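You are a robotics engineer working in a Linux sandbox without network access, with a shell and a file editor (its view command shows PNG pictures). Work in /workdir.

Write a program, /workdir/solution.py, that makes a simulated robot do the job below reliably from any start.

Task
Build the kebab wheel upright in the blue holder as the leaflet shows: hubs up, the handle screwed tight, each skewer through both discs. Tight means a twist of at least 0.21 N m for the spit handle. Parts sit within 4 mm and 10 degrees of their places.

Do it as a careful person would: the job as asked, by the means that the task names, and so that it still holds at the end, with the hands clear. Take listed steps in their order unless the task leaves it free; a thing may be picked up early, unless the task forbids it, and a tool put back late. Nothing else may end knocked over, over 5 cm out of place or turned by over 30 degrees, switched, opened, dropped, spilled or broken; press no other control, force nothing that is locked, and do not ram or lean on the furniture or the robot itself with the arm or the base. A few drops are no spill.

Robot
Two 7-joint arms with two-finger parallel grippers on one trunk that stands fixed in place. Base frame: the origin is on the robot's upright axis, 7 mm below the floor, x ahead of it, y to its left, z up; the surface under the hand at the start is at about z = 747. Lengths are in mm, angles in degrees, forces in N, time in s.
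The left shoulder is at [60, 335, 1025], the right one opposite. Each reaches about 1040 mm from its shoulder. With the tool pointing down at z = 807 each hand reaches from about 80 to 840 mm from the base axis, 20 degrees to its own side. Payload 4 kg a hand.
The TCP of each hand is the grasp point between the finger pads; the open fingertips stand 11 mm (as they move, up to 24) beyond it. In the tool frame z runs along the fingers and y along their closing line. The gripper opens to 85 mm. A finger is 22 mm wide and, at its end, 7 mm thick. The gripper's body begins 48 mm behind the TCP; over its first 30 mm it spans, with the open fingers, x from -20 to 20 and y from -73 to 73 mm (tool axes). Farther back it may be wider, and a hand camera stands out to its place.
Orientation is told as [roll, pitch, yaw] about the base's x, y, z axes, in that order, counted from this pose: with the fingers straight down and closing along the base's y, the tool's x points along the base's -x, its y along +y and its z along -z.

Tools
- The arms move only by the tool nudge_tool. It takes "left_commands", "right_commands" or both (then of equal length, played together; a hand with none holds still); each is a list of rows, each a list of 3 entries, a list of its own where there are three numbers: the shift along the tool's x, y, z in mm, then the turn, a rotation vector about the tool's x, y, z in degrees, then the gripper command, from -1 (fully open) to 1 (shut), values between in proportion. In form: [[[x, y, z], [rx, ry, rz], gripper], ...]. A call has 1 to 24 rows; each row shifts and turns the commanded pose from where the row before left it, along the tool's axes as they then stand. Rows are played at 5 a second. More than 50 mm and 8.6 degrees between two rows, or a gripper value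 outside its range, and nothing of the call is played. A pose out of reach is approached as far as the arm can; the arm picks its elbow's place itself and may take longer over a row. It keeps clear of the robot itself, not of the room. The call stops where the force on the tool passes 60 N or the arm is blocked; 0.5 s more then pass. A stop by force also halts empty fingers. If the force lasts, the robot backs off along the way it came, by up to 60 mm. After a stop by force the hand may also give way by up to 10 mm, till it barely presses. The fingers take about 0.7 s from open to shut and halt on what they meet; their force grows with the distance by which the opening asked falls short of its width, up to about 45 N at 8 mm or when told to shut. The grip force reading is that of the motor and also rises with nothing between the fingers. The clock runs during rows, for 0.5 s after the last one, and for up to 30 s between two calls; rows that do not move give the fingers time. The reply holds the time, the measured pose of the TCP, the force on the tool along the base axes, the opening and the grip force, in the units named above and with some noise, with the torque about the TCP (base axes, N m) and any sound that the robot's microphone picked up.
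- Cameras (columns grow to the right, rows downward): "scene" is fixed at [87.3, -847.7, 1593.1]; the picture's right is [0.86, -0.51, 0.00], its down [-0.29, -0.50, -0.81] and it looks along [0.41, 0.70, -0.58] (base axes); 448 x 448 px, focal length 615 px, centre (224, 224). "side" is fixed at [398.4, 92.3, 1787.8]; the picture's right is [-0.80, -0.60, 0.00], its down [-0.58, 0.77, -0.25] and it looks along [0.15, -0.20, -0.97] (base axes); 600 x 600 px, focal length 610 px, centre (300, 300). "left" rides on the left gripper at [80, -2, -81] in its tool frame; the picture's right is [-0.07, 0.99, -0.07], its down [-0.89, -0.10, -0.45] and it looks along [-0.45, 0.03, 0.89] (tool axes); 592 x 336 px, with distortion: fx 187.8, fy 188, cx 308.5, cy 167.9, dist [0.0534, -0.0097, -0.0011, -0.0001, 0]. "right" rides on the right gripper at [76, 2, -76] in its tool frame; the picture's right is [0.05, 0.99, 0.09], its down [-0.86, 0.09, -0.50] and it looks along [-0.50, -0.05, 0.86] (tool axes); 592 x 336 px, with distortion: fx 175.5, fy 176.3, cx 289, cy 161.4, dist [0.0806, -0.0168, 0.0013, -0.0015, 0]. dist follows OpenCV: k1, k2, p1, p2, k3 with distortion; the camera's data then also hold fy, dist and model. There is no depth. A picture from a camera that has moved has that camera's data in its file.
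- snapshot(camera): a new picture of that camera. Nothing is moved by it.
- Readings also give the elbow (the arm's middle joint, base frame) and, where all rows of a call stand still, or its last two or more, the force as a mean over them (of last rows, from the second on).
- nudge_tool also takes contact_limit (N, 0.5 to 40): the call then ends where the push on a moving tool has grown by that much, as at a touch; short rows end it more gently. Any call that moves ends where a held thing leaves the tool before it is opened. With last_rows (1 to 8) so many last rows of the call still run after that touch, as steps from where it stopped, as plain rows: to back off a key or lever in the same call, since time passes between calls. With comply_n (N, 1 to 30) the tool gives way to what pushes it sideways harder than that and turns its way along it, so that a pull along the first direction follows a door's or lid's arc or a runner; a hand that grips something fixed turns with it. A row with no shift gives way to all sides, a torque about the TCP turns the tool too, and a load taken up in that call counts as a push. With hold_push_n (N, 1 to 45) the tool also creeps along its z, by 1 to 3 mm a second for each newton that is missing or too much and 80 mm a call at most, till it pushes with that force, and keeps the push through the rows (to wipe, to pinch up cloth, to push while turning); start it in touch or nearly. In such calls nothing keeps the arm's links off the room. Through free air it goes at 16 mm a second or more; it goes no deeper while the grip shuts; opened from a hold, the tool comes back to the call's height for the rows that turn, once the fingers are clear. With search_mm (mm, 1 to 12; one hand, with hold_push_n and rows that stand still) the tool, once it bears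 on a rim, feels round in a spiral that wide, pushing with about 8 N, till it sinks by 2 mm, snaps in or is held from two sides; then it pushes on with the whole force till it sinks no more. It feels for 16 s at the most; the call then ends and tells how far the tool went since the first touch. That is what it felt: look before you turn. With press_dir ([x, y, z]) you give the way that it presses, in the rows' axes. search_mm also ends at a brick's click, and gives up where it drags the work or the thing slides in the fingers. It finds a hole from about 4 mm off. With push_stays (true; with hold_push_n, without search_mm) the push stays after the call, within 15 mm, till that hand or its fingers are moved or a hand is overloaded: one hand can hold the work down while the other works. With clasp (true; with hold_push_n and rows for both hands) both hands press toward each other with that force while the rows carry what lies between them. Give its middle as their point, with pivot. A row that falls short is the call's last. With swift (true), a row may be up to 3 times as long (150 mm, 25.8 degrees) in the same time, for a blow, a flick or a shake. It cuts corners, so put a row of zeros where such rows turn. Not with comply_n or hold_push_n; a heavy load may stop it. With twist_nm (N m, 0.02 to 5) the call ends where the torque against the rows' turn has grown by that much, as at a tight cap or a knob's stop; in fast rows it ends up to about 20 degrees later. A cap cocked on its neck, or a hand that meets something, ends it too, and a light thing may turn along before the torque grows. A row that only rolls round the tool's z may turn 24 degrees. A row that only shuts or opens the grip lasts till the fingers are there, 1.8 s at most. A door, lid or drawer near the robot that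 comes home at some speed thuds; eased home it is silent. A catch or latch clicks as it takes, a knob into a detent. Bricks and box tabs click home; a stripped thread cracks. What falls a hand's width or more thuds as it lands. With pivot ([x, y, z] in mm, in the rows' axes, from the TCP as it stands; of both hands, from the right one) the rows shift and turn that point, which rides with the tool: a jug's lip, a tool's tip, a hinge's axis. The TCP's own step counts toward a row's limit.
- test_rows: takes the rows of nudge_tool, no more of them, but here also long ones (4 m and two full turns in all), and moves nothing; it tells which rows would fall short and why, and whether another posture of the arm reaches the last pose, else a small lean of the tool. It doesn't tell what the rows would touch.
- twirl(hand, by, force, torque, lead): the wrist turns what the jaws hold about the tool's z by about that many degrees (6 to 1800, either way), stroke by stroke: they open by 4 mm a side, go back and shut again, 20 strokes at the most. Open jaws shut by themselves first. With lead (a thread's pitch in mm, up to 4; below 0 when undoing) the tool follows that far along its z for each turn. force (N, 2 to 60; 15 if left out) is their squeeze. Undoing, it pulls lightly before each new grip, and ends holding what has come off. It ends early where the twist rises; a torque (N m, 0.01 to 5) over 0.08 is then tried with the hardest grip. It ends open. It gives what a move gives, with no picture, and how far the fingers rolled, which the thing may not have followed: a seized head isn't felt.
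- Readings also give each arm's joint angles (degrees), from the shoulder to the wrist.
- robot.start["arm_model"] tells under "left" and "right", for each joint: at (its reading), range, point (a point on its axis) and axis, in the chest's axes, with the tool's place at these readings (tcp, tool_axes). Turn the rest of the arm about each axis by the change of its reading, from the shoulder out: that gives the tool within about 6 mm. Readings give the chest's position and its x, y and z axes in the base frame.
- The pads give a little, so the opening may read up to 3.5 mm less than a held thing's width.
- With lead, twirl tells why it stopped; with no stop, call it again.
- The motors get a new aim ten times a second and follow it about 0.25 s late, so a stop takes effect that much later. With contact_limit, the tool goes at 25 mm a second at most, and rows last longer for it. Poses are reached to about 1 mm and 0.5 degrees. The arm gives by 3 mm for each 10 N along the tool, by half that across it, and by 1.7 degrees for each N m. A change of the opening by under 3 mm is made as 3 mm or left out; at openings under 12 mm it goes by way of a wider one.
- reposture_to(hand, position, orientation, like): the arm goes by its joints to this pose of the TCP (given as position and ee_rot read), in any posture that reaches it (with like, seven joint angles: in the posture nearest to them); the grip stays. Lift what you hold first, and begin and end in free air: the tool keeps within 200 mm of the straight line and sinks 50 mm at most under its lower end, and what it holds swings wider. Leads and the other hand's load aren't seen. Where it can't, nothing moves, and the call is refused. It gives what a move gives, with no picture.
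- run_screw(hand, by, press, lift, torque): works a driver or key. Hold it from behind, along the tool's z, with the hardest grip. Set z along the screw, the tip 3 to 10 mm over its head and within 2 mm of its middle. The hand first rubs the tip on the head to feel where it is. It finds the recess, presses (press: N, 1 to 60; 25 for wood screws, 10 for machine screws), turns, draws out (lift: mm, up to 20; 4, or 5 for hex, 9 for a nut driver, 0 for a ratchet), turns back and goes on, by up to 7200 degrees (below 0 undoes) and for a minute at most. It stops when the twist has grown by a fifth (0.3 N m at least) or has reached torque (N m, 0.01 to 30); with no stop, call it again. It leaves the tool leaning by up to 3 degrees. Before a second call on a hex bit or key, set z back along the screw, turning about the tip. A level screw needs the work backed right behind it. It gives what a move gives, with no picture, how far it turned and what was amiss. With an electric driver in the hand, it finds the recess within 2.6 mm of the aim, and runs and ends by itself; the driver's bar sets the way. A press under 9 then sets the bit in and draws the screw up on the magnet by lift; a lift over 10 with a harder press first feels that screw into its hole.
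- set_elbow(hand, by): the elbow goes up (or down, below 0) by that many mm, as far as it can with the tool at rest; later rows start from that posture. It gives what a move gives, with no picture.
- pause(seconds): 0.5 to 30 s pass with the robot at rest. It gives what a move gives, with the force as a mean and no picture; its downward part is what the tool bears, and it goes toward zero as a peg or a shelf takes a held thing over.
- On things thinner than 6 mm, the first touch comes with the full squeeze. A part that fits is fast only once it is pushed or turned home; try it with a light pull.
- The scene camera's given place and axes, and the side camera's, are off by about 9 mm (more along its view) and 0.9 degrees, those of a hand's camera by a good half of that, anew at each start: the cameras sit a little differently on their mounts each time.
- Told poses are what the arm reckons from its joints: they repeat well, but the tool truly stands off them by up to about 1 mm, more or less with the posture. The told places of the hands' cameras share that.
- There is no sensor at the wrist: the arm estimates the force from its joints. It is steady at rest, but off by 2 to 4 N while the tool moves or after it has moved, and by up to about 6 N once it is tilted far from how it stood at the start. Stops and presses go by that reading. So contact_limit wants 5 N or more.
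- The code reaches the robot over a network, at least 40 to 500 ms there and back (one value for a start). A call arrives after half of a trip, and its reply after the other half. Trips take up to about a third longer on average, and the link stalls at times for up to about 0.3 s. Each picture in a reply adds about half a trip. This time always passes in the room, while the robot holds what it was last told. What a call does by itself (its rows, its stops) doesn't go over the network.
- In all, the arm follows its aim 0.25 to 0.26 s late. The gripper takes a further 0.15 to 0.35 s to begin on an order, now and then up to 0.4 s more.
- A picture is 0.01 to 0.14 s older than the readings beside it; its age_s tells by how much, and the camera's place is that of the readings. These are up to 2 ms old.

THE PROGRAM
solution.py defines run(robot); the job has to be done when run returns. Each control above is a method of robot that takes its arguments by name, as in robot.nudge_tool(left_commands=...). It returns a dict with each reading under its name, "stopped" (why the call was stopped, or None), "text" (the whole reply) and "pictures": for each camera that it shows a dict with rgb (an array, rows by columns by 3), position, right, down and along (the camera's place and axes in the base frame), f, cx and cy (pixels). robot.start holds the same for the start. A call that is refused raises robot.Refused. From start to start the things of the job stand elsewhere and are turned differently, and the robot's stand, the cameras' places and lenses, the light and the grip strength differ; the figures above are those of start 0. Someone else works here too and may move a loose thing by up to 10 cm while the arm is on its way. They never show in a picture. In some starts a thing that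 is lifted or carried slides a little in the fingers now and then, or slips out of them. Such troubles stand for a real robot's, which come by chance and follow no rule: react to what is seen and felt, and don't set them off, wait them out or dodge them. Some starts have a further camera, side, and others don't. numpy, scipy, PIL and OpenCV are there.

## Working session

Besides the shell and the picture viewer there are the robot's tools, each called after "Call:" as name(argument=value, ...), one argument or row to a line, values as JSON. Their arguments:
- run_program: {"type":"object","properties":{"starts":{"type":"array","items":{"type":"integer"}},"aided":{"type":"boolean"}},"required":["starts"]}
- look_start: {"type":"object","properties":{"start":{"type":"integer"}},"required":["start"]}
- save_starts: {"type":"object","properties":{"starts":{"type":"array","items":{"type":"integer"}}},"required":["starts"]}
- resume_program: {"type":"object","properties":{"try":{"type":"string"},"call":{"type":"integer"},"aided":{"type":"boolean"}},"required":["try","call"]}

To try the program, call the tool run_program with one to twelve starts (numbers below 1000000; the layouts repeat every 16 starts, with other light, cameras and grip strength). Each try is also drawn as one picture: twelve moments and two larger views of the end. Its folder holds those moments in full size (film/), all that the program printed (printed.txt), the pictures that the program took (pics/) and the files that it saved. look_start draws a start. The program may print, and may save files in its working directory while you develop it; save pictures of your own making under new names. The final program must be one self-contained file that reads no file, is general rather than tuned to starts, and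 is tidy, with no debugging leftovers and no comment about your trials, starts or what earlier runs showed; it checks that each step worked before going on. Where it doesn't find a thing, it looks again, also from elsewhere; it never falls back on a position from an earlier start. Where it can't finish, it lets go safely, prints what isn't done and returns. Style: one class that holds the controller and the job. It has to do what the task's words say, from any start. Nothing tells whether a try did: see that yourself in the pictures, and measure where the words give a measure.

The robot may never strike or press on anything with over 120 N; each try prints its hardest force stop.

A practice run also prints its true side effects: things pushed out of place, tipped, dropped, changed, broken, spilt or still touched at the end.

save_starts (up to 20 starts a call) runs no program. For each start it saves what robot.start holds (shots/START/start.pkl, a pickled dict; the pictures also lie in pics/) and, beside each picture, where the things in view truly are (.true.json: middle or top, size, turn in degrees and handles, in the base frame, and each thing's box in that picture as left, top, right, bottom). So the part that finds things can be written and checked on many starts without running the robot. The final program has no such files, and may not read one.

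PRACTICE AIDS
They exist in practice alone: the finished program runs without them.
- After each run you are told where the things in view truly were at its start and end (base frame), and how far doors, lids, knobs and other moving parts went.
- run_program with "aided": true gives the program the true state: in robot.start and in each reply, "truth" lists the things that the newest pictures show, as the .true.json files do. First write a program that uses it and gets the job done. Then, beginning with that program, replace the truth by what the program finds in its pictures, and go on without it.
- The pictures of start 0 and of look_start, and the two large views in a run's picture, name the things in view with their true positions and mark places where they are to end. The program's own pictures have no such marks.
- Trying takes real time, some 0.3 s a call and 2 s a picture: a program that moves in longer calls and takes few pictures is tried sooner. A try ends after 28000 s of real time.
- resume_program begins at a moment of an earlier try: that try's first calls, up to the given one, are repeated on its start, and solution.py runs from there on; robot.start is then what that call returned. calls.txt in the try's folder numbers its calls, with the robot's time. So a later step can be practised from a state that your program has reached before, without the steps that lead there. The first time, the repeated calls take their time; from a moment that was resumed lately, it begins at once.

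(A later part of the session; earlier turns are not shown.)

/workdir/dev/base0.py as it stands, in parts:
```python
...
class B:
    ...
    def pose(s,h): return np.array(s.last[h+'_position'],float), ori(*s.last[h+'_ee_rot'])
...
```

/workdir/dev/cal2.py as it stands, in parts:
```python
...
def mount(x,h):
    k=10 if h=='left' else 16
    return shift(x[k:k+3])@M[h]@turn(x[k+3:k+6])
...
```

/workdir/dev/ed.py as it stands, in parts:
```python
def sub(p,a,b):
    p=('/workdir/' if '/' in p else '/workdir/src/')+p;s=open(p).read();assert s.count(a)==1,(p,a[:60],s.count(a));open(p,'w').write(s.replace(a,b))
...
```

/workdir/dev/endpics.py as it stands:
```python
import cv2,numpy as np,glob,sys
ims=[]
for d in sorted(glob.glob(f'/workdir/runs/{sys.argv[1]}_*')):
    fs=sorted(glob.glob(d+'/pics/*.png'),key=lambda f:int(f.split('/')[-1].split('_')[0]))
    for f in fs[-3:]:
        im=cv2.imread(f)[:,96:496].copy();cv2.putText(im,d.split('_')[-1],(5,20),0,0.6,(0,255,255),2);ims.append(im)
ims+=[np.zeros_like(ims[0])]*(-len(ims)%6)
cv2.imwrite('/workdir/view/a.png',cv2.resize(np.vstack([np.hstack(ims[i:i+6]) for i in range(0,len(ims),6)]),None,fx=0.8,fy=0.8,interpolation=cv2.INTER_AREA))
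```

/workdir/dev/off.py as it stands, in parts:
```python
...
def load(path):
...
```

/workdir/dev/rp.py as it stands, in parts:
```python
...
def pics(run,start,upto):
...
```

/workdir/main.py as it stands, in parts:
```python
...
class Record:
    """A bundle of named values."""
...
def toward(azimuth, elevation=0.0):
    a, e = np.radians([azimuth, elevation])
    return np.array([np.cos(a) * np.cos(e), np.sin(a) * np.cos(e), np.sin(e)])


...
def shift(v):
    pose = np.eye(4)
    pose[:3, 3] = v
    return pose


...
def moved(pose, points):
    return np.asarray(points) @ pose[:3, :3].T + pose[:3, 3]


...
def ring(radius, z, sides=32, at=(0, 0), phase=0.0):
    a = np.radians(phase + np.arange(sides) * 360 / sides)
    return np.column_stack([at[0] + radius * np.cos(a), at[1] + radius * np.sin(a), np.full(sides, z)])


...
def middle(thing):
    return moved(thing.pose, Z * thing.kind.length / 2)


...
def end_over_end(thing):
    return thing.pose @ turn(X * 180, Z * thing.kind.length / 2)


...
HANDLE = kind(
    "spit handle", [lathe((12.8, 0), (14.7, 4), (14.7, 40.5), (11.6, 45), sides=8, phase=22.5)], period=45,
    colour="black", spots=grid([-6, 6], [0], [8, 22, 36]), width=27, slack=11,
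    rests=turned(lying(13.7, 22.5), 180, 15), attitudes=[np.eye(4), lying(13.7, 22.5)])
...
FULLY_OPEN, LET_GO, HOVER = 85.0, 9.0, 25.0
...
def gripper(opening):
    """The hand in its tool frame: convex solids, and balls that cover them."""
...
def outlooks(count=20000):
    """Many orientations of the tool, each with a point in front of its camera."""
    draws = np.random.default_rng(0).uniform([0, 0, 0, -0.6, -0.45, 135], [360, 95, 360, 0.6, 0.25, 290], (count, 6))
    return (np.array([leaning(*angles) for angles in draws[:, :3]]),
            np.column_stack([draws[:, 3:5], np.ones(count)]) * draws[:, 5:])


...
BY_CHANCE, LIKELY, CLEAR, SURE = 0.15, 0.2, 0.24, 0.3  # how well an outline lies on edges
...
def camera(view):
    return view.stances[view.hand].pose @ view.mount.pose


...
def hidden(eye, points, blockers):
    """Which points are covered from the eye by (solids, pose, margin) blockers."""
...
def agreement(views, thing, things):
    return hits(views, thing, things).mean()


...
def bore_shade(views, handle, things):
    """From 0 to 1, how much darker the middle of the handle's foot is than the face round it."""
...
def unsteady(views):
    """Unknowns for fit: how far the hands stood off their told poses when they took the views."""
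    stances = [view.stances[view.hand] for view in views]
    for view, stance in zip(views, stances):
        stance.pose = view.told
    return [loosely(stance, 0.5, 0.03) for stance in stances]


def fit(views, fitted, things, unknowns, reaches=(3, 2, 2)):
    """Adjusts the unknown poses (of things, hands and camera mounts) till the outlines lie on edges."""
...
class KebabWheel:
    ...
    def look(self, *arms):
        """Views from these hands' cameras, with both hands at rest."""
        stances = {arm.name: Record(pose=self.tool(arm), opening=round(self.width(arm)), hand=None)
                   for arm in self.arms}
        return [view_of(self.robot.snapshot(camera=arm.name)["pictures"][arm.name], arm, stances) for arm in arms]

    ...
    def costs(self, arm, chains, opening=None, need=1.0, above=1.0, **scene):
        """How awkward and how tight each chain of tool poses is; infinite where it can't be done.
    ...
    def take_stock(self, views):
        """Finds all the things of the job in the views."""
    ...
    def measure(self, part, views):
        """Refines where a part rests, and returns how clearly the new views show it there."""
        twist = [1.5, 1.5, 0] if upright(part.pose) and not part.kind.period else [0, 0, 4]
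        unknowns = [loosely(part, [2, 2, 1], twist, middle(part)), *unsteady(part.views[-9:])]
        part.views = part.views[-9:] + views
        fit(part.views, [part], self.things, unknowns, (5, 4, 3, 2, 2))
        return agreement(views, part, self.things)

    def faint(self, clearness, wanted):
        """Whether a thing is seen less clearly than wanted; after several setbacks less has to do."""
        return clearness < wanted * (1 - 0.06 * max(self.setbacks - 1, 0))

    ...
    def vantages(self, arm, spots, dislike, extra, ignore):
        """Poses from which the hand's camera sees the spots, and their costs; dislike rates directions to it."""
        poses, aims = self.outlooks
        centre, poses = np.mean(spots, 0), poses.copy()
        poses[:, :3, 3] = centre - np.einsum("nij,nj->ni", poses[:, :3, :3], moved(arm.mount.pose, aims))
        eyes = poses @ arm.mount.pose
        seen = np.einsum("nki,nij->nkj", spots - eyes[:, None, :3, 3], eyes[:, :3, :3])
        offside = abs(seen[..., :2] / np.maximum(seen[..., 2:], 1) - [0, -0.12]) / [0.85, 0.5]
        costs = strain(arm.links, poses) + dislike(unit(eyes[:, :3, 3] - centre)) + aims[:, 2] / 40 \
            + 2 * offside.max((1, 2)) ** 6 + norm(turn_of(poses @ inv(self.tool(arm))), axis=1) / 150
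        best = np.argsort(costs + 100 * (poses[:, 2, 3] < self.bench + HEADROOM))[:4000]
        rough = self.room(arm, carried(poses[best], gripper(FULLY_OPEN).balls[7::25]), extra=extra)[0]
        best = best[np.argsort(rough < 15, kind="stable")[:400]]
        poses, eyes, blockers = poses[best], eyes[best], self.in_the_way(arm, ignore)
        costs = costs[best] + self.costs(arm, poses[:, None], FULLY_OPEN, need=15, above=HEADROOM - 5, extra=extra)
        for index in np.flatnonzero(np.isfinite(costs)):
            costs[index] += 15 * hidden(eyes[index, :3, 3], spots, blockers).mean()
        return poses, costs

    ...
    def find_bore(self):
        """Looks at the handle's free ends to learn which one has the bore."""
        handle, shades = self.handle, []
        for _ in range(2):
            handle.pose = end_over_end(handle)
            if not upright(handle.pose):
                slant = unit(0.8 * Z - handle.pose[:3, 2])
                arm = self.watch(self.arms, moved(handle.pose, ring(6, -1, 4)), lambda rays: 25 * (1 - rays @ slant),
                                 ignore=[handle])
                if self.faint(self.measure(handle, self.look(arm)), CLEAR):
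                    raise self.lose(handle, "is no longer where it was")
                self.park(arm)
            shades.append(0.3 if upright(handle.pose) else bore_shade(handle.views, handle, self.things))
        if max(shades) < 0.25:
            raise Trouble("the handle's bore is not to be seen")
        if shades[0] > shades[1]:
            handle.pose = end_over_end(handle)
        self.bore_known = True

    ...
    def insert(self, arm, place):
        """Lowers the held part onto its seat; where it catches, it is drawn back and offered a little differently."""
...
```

View /workdir/view/b.png

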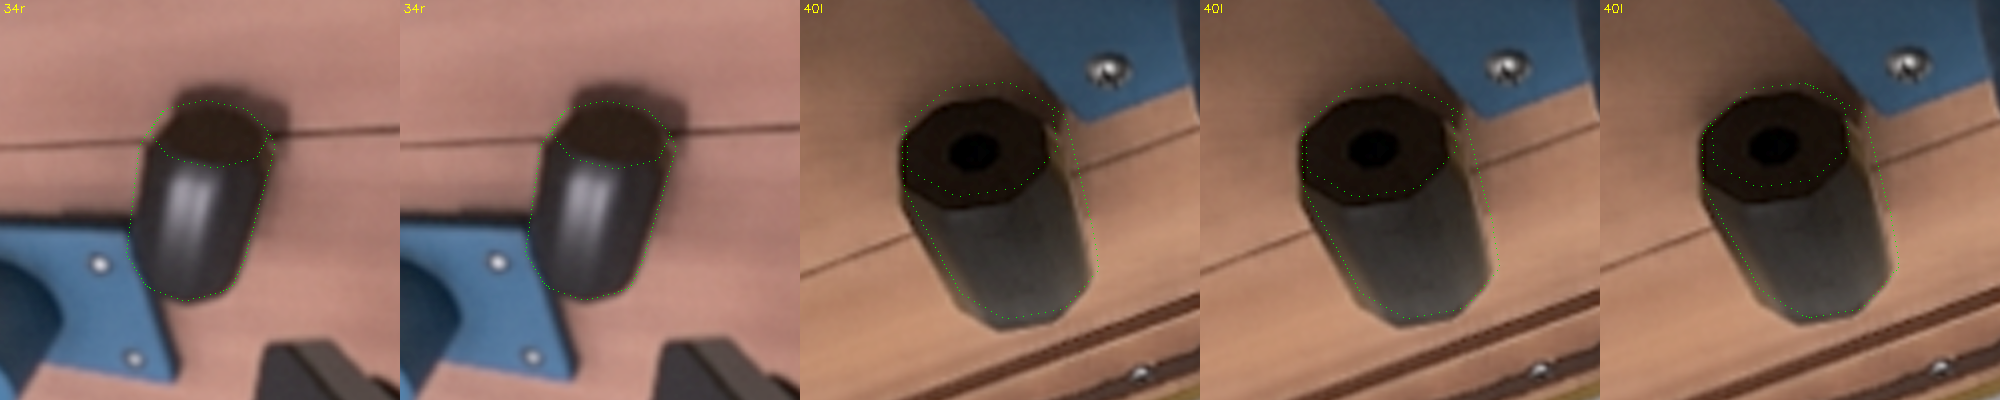

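```bash
cd /workdir && . ./env.sh && cp solution.py dev/solution_039.py && cat > /tmp/e3.py <<'EOF'
exec(open('/workdir/dev/ed.py').read())
sub('f_find.py', '''            costs[index] += 15 * hidden(eyes[index, :3, 3], spots, blockers).mean()
''', '''            own_hand = gripper(FULLY_OPEN).solids, poses[index], 6
            costs[index] += 15 * hidden(eyes[index, :3, 3], spots, [own_hand, *blockers]).mean()
''')
sub('f_find.py', '''                if self.faint(self.measure(handle, self.look(arm)), CLEAR):
''', '''                views = self.look(arm)
                fit(views, [handle], self.things, unsteady(views), (5, 4, 3, 2))
                if self.faint(self.measure(handle, views), CLEAR):
''')
EOF
python3 /tmp/e3.py && ./build.sh && cat > /tmp/t.py <<'EOF'
import sys; sys.path.insert(0,'/workdir/dev')
from rp import *
for start,ns in (7205,(34,40)),(1602,(34,120,124)):
    job,views=pics('039',start,max(ns))
    job.take_stock(views[:8]); h=job.handle; p0,v0=h.pose,h.views
    for v in views[8:]:
        if v.n not in ns: continue
        arm=job.arms[v.hand=='right']
        if moved(inv(h.pose),camera(v)[:3,3])[2]>20: h.pose=end_over_end(h)
        own=hidden(camera(v)[:3,3],moved(h.pose,ring(6,-1,4)),[(gripper(FULLY_OPEN).solids,v.told,6)]).mean()
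        fit([v],[h],job.things,unsteady([v]),(5,4,3,2))
        print(start,v.n,'own hand hides',own,'clearness %.2f'%job.measure(h,[v]),'bore %.2f'%bore_shade(h.views,h,job.things),middle(h))
        ghosts=[]
        for az in range(0,360,30):
            g=Record(kind=HANDLE,pose=shift(45*toward(az))@h.pose,hand=None,views=[])
            fit([v],[g],job.things,unsteady([v]),(5,4,3,2)); ghosts.append(agreement([v],g,job.things))
        print('   where no handle is:',np.round(ghosts,2))
    for arm in job.arms:
        eye=arm.mount.pose[:3,3]; aims=moved(arm.mount.pose,job.outlooks[1])
        print(arm.name,eye,'share of aims hidden',hidden(eye,aims,[(gripper(FULLY_OPEN).solids,np.eye(4),6)]).mean())
EOF
python3 /tmp/t.py; python3 - <<'EOF'
import sys,glob,pickle; sys.path.insert(0,'/workdir')
from main import *
r=[]
for f in glob.glob('/workdir/shots/*/start.pkl'):
    job=KebabWheel(Record(start=pickle.load(open(f,'rb'))))
    for arm in job.arms:
        for d in (-20,0,20):
            m=arm.mount.pose@shift(Z*d)
            r.append(hidden(m[:3,3],moved(m,job.outlooks[1][:3000]),[(gripper(FULLY_OPEN).solids,np.eye(4),6)]).mean())
print(len(r),'share of aims hidden by the own hand: min %.2f max %.2f'%(min(r),max(r)))
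EOF
```

```text
7205 34 own hand hides 0.0 clearness 0.43 bore -0.06 [669.4  -21.64 745.41]
   where no handle is: [0.02 0.03 0.05 0.02 0.03 0.1  0.06 0.   0.07 0.01 0.01 0.04]
7205 40 own hand hides 0.0 clearness 0.56 bore 1.00 [669.83 -22.07 745.58]
   where no handle is: [0.03 0.06 0.07 0.01 0.05 0.   0.02 0.08 0.01 0.06 0.06 0.13]
left [ 82.92  -5.33 -86.03] share of aims hidden 0.01755
right [ 70.58  -5.21 -75.26] share of aims hidden 0.1165
1602 34 own hand hides 1.0 clearness 0.08 bore 0.26 [ 585.22 -105.76  764.33]
   where no handle is: [0.02 0.02 0.01 0.02 0.02 0.   0.   0.   0.01 0.04 0.04 0.01]
1602 120 own hand hides 0.0 clearness 0.37 bore -0.03 [ 585.22 -105.83  764.28]
   where no handle is: [0.02 0.02 0.01 0.01 0.03 0.01 0.   0.01 0.01 0.04 0.01 0.02]
1602 124 own hand hides 0.0 clearness 0.62 bore 1.00 [ 585.59 -105.94  764.  ]
   where no handle is: [0.01 0.05 0.02 0.01 0.01 0.03 0.01 0.06 0.05 0.05 0.02 0.06]
left [ 76.09  -5.41 -75.51] share of aims hidden 0.0498
right [ 78.64   1.12 -81.04] share of aims hidden 0.05265
132 share of aims hidden by the own hand: min 0.00 max 0.13
```

Call:
run_program(
  starts=[16008,250009,41610,640011,336002,912005],
)

```text
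start 16008: the program ran to its end; ended at 1276 s after 546 calls; force stops 0; side effects: none; picture: runs/041_start16008/film.png
truly, at the start (base frame, mm): spit rod middle [697.0, -23.0, 771.0], turned 0.0 degrees; skewer disc middle [393.0, 64.0, 756.0], turned 22.0 degrees; skewer disc middle [471.0, 268.0, 756.0], turned 179.0 degrees; spacer sleeve middle [703.0, 148.0, 804.0], turned -90.0 degrees; kebab skewer middle [517.0, -64.0, 837.0], turned -90.0 degrees; kebab skewer middle [567.0, -65.0, 837.0], turned -90.0 degrees; kebab skewer middle [518.0, -109.0, 837.0], turned -90.0 degrees; kebab skewer middle [568.0, -110.0, 837.0], turned -90.0 degrees; kebab skewer middle [517.0, -156.0, 837.0], turned -90.0 degrees; kebab skewer middle [567.0, -157.0, 837.0], turned -90.0 degrees; spit handle middle [623.0, 46.0, 760.0], turned -59.0 degrees; gas valve middle [480.0, -283.0, 778.0], turned -120.0 degrees; gas valve middle [565.0, -326.0, 778.0], turned -101.0 degrees; leaflet middle [849.0, 162.0, 879.0], turned -86.0 degrees; gas valve middle [482.0, -411.0, 778.0], turned -96.0 degrees; gas valve middle [568.0, -417.0, 778.0], turned -109.0 degrees
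truly, at the end (base frame, mm): spit rod middle [558.0, 84.0, 862.0], turned 149.0 degrees; skewer disc middle [557.0, 84.0, 824.0], turned 26.0 degrees; skewer disc middle [557.0, 84.0, 943.0], turned -33.0 degrees; spacer sleeve middle [558.0, 84.0, 883.0], turned -93.0 degrees; kebab skewer middle [599.0, 104.0, 885.0], turned -119.0 degrees; kebab skewer middle [559.0, 131.0, 885.0], turned -105.0 degrees; kebab skewer middle [519.0, 108.0, 885.0], turned -105.0 degrees; kebab skewer middle [556.0, 39.0, 885.0], turned -30.0 degrees; kebab skewer middle [595.0, 59.0, 885.0], turned -59.0 degrees; kebab skewer middle [515.0, 63.0, 885.0], turned -120.0 degrees; spit handle middle [557.0, 84.0, 975.0], turned 66.0 degrees; gas valve middle [482.0, -411.0, 778.0], turned -96.0 degrees; gas valve middle [480.0, -283.0, 778.0], turned -120.0 degrees; gas valve middle [565.0, -326.0, 778.0], turned -101.0 degrees; gas valve middle [568.0, -417.0, 778.0], turned -109.0 degrees; igniter module middle [688.0, -351.0, 783.0], turned -96.0 degrees
The wheel is built; its handle took 0.32 N m.

start 250009: the program ran to its end; ended at 1688 s after 630 calls; force stops 0; side effects: none; picture: runs/041_start250009/film.png
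truly, at the start (base frame, mm): spit rod middle [727.0, -175.0, 772.0], turned -6.0 degrees; skewer disc middle [446.0, 104.0, 757.0], turned 80.0 degrees; skewer disc middle [786.0, 216.0, 757.0], turned -134.0 degrees; spacer sleeve middle [749.0, -5.0, 806.0], turned -96.0 degrees; kebab skewer middle [544.0, -200.0, 839.0], turned -96.0 degrees; kebab skewer middle [594.0, -205.0, 839.0], turned -96.0 degrees; kebab skewer middle [540.0, -245.0, 839.0], turned -96.0 degrees; kebab skewer middle [590.0, -250.0, 839.0], turned -96.0 degrees; kebab skewer middle [536.0, -292.0, 839.0], turned -96.0 degrees; kebab skewer middle [586.0, -297.0, 839.0], turned -96.0 degrees; spit handle middle [668.0, -177.0, 762.0], turned -141.0 degrees; gas valve middle [478.0, -421.0, 780.0], turned -140.0 degrees; gas valve middle [510.0, -487.0, 780.0], turned -102.0 degrees; gas valve middle [591.0, -499.0, 780.0], turned -131.0 degrees; gas valve middle [643.0, -455.0, 780.0], turned -88.0 degrees; igniter cell middle [705.0, -448.0, 777.0], turned -96.0 degrees
truly, at the end (base frame, mm): spit rod middle [598.0, -55.0, 864.0], turned 23.0 degrees; skewer disc middle [598.0, -55.0, 825.0], turned 144.0 degrees; skewer disc middle [598.0, -55.0, 944.0], turned -157.0 degrees; spacer sleeve middle [599.0, -55.0, 885.0], turned -102.0 degrees; kebab skewer middle [641.0, -37.0, 887.0], turned -118.0 degrees; kebab skewer middle [561.0, -27.0, 887.0], turned -149.0 degrees; kebab skewer middle [635.0, -84.0, 887.0], turned 45.0 degrees; kebab skewer middle [557.0, -73.0, 887.0], turned -120.0 degrees; kebab skewer middle [604.0, -9.0, 887.0], turned -179.0 degrees; kebab skewer middle [593.0, -101.0, 887.0], turned -135.0 degrees; spit handle middle [598.0, -55.0, 976.0],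 turned 69.0 degrees; gas valve middle [478.0, -421.0, 780.0], turned -140.0 degrees; gas valve middle [510.0, -487.0, 780.0], turned -102.0 degrees; gas valve middle [591.0, -499.0, 780.0], turned -131.0 degrees; gas valve middle [643.0, -455.0, 780.0], turned -88.0 degrees; igniter cell middle [705.0, -448.0, 777.0], turned -96.0 degrees
Setback: the kebab skewer slipped out of the fingers
The wheel is built; its handle took 0.39 N m.

start 41610: the program ran to its end; ended at 1334 s after 556 calls; force stops 0; side effects: none; picture: runs/041_start41610/film.png
truly, at the start (base frame, mm): spit rod middle [784.0, 1.0, 755.0], turned 4.0 degrees; skewer disc middle [647.0, 296.0, 740.0], turned 127.0 degrees; skewer disc middle [514.0, 96.0, 740.0], turned 95.0 degrees; spacer sleeve middle [776.0, 172.0, 788.0], turned -86.0 degrees; kebab skewer middle [608.0, -56.0, 822.0], turned -86.0 degrees; kebab skewer middle [658.0, -52.0, 822.0], turned -86.0 degrees; kebab skewer middle [612.0, -101.0, 821.0], turned -86.0 degrees; kebab skewer middle [662.0, -97.0, 821.0], turned -86.0 degrees; kebab skewer middle [616.0, -148.0, 821.0], turned -86.0 degrees; kebab skewer middle [666.0, -144.0, 821.0], turned -86.0 degrees; spit handle middle [741.0, -185.0, 744.0], turned 46.0 degrees; gas valve middle [620.0, -341.0, 762.0], turned -107.0 degrees; gas valve middle [615.0, -390.0, 762.0], turned -64.0 degrees; gas valve middle [686.0, -262.0, 762.0], turned -130.0 degrees; gas valve middle [723.0, -395.0, 762.0], turned -90.0 degrees; igniter cell middle [810.0, -272.0, 760.0], turned -86.0 degrees
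truly, at the end (base frame, mm): spit rod middle [636.0, 96.0, 846.0], turned 34.0 degrees; skewer disc middle [636.0, 96.0, 927.0], turned 154.0 degrees; skewer disc middle [636.0, 96.0, 808.0], turned 94.0 degrees; spacer sleeve middle [635.0, 96.0, 867.0], turned -114.0 degrees; kebab skewer middle [674.0, 121.0, 869.0], turned -120.0 degrees; kebab skewer middle [634.0, 141.0, 869.0], turned -120.0 degrees; kebab skewer middle [593.0, 117.0, 869.0], turned -33.0 degrees; kebab skewer middle [599.0, 71.0, 869.0], turned -136.0 degrees; kebab skewer middle [676.0, 75.0, 869.0], turned -76.0 degrees; kebab skewer middle [639.0, 49.0, 869.0], turned -121.0 degrees; spit handle middle [636.0, 96.0, 959.0], turned -138.0 degrees; gas valve middle [615.0, -390.0, 762.0], turned -64.0 degrees; gas valve middle [620.0, -341.0, 762.0], turned -107.0 degrees; gas valve middle [686.0, -262.0, 762.0], turned -130.0 degrees; gas valve middle [723.0, -395.0, 762.0], turned -90.0 degrees
The wheel is built; its handle took 0.31 N m.

start 640011: the program ran to its end; ended at 1280 s after 522 calls; force stops 0; side effects: none; picture: runs/041_start640011/film.png
truly, at the start (base frame, mm): spit rod middle [754.0, -24.0, 771.0], turned 5.0 degrees; skewer disc middle [521.0, 178.0, 756.0], turned -21.0 degrees; skewer disc middle [599.0, 362.0, 756.0], turned 9.0 degrees; spacer sleeve middle [744.0, 146.0, 805.0], turned -85.0 degrees; kebab skewer middle [579.0, -83.0, 838.0], turned -85.0 degrees; kebab skewer middle [628.0, -78.0, 838.0], turned -85.0 degrees; kebab skewer middle [583.0, -128.0, 838.0], turned -85.0 degrees; kebab skewer middle [633.0, -123.0, 838.0], turned -85.0 degrees; kebab skewer middle [587.0, -175.0, 838.0], turned -85.0 degrees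; kebab skewer middle [637.0, -170.0, 838.0], turned -85.0 degrees; spit handle middle [488.0, -21.0, 761.0], turned 172.0 degrees; gas valve middle [552.0, -363.0, 779.0], turned -85.0 degrees
truly, at the end (base frame, mm): spit rod middle [605.0, 69.0, 863.0], turned 34.0 degrees; skewer disc middle [605.0, 69.0, 824.0], turned 154.0 degrees; skewer disc middle [605.0, 69.0, 943.0], turned 153.0 degrees; spacer sleeve middle [604.0, 69.0, 884.0], turned -113.0 degrees; kebab skewer middle [642.0, 93.0, 886.0], turned -120.0 degrees; kebab skewer middle [563.0, 90.0, 886.0], turned -31.0 degrees; kebab skewer middle [567.0, 42.0, 886.0], turned -1.0 degrees; kebab skewer middle [602.0, 116.0, 886.0], turned -91.0 degrees; kebab skewer middle [646.0, 47.0, 886.0], turned -60.0 degrees; kebab skewer middle [608.0, 23.0, 886.0], turned -120.0 degrees; spit handle middle [605.0, 69.0, 975.0], turned 80.0 degrees; gas valve middle [552.0, -363.0, 779.0], turned -85.0 degrees; gas valve middle [652.0, -424.0, 779.0], turned -107.0 degrees; gas valve middle [681.0, -367.0, 779.0], turned -97.0 degrees; gas valve middle [707.0, -305.0, 779.0], turned -76.0 degrees; igniter module middle [766.0, -359.0, 784.0], turned -76.0 degrees
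The wheel is built; its handle took 0.31 N m.

start 336002: the program ran to its end; ended at 1505 s after 660 calls; force stops 0; side effects: none; picture: runs/041_start336002/film.png
truly, at the start (base frame, mm): spit rod middle [814.0, -134.0, 761.0], turned -4.0 degrees; skewer disc middle [554.0, 80.0, 746.0], turned -164.0 degrees; skewer disc middle [687.0, 265.0, 746.0], turned -51.0 degrees; spacer sleeve middle [830.0, 36.0, 794.0], turned -94.0 degrees; kebab skewer middle [633.0, -166.0, 827.0], turned -94.0 degrees; kebab skewer middle [683.0, -169.0, 827.0], turned -94.0 degrees; kebab skewer middle [630.0, -211.0, 827.0], turned -93.0 degrees; kebab skewer middle [680.0, -214.0, 827.0], turned -93.0 degrees; kebab skewer middle [628.0, -258.0, 827.0], turned -93.0 degrees; kebab skewer middle [678.0, -261.0, 827.0], turned -94.0 degrees; spit handle middle [586.0, -106.0, 750.0], turned 166.0 degrees; gas valve middle [626.0, -394.0, 768.0], turned -65.0 degrees
truly, at the end (base frame, mm): spit rod middle [681.0, -20.0, 852.0], turned 25.0 degrees; skewer disc middle [681.0, -20.0, 814.0], turned 85.0 degrees; skewer disc middle [681.0, -20.0, 933.0], turned -35.0 degrees; spacer sleeve middle [681.0, -21.0, 873.0], turned -114.0 degrees; kebab skewer middle [723.0, -1.0, 875.0], turned -103.0 degrees; kebab skewer middle [644.0, 7.0, 875.0], turned -75.0 degrees; kebab skewer middle [685.0, 26.0, 875.0], turned -89.0 degrees; kebab skewer middle [640.0, -40.0, 875.0], turned -151.0 degrees; kebab skewer middle [718.0, -48.0, 875.0], turned -89.0 degrees; kebab skewer middle [677.0, -66.0, 875.0], turned -135.0 degrees; spit handle middle [681.0, -20.0, 965.0], turned 66.0 degrees; gas valve middle [626.0, -394.0, 768.0], turned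 -65.0 degrees; gas valve middle [621.0, -517.0, 768.0], turned -102.0 degrees; gas valve middle [702.0, -519.0, 768.0], turned -103.0 degrees; gas valve middle [749.0, -392.0, 768.0], turned -42.0 degrees; igniter module middle [757.0, -481.0, 773.0], turned -97.0 degrees
Setback: the skewer disc is no longer where it was
The wheel is built; its handle took 0.37 N m.

start 912005: the program ran to its end; ended at 1394 s after 543 calls; force stops 0; side effects: none; picture: runs/041_start912005/film.png
truly, at the start (base frame, mm): spit rod middle [764.0, -60.0, 763.0], turned -3.0 degrees; skewer disc middle [494.0, 138.0, 748.0], turned 164.0 degrees; skewer disc middle [783.0, 244.0, 748.0], turned 168.0 degrees; spacer sleeve middle [777.0, 111.0, 796.0], turned -93.0 degrees; kebab skewer middle [583.0, -94.0, 829.0], turned -93.0 degrees; kebab skewer middle [633.0, -96.0, 829.0], turned -93.0 degrees; kebab skewer middle [581.0, -139.0, 829.0], turned -93.0 degrees; kebab skewer middle [631.0, -141.0, 829.0], turned -93.0 degrees; kebab skewer middle [579.0, -186.0, 829.0], turned -93.0 degrees; kebab skewer middle [629.0, -188.0, 829.0], turned -93.0 degrees; spit handle middle [670.0, -23.0, 752.0], turned 157.0 degrees; gas valve middle [514.0, -330.0, 770.0], turned -111.0 degrees; gas valve middle [644.0, -309.0, 770.0], turned -121.0 degrees; gas valve middle [535.0, -461.0, 770.0], turned -103.0 degrees
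truly, at the end (base frame, mm): spit rod middle [629.0, 53.0, 854.0], turned 26.0 degrees; skewer disc middle [629.0, 53.0, 816.0], turned -152.0 degrees; skewer disc middle [629.0, 53.0, 935.0], turned 146.0 degrees; spacer sleeve middle [630.0, 53.0, 875.0], turned -93.0 degrees; kebab skewer middle [671.0, 72.0, 877.0], turned -119.0 degrees; kebab skewer middle [632.0, 99.0, 877.0], turned -90.0 degrees; kebab skewer middle [591.0, 78.0, 877.0], turned 0.0 degrees; kebab skewer middle [588.0, 32.0, 877.0], turned 15.0 degrees; kebab skewer middle [668.0, 27.0, 877.0], turned -75.0 degrees; kebab skewer middle [626.0, 6.0, 877.0], turned -135.0 degrees; spit handle middle [629.0, 53.0, 967.0], turned 81.0 degrees; gas valve middle [514.0, -330.0, 770.0], turned -111.0 degrees; gas valve middle [535.0, -461.0, 770.0], turned -103.0 degrees; gas valve middle [646.0, -423.0, 770.0], turned -71.0 degrees; gas valve middle [644.0, -309.0, 770.0], turned -121.0 degrees; igniter cell middle [756.0, -334.0, 768.0], turned -93.0 degrees
The wheel is built; its handle took 0.32 N m.
```

```bash
cd /workdir && md5sum solution.py && python3 dev/endpics.py 041 && python3 - <<'EOF'
import cv2,numpy as np
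ims=[cv2.imread(f'/workdir/runs/041_start{s}/film.png')[:600] for s in (250009,336002)]
ims=[np.hstack([im[:,k*320:k*320+260] for k in range(4)]) for im in ims]
cv2.imwrite('/workdir/view/b.png',np.hstack(ims))
EOF
```

```text
7c87d6639125f3b20eb0ac5d6c5ccad7  solution.py
```

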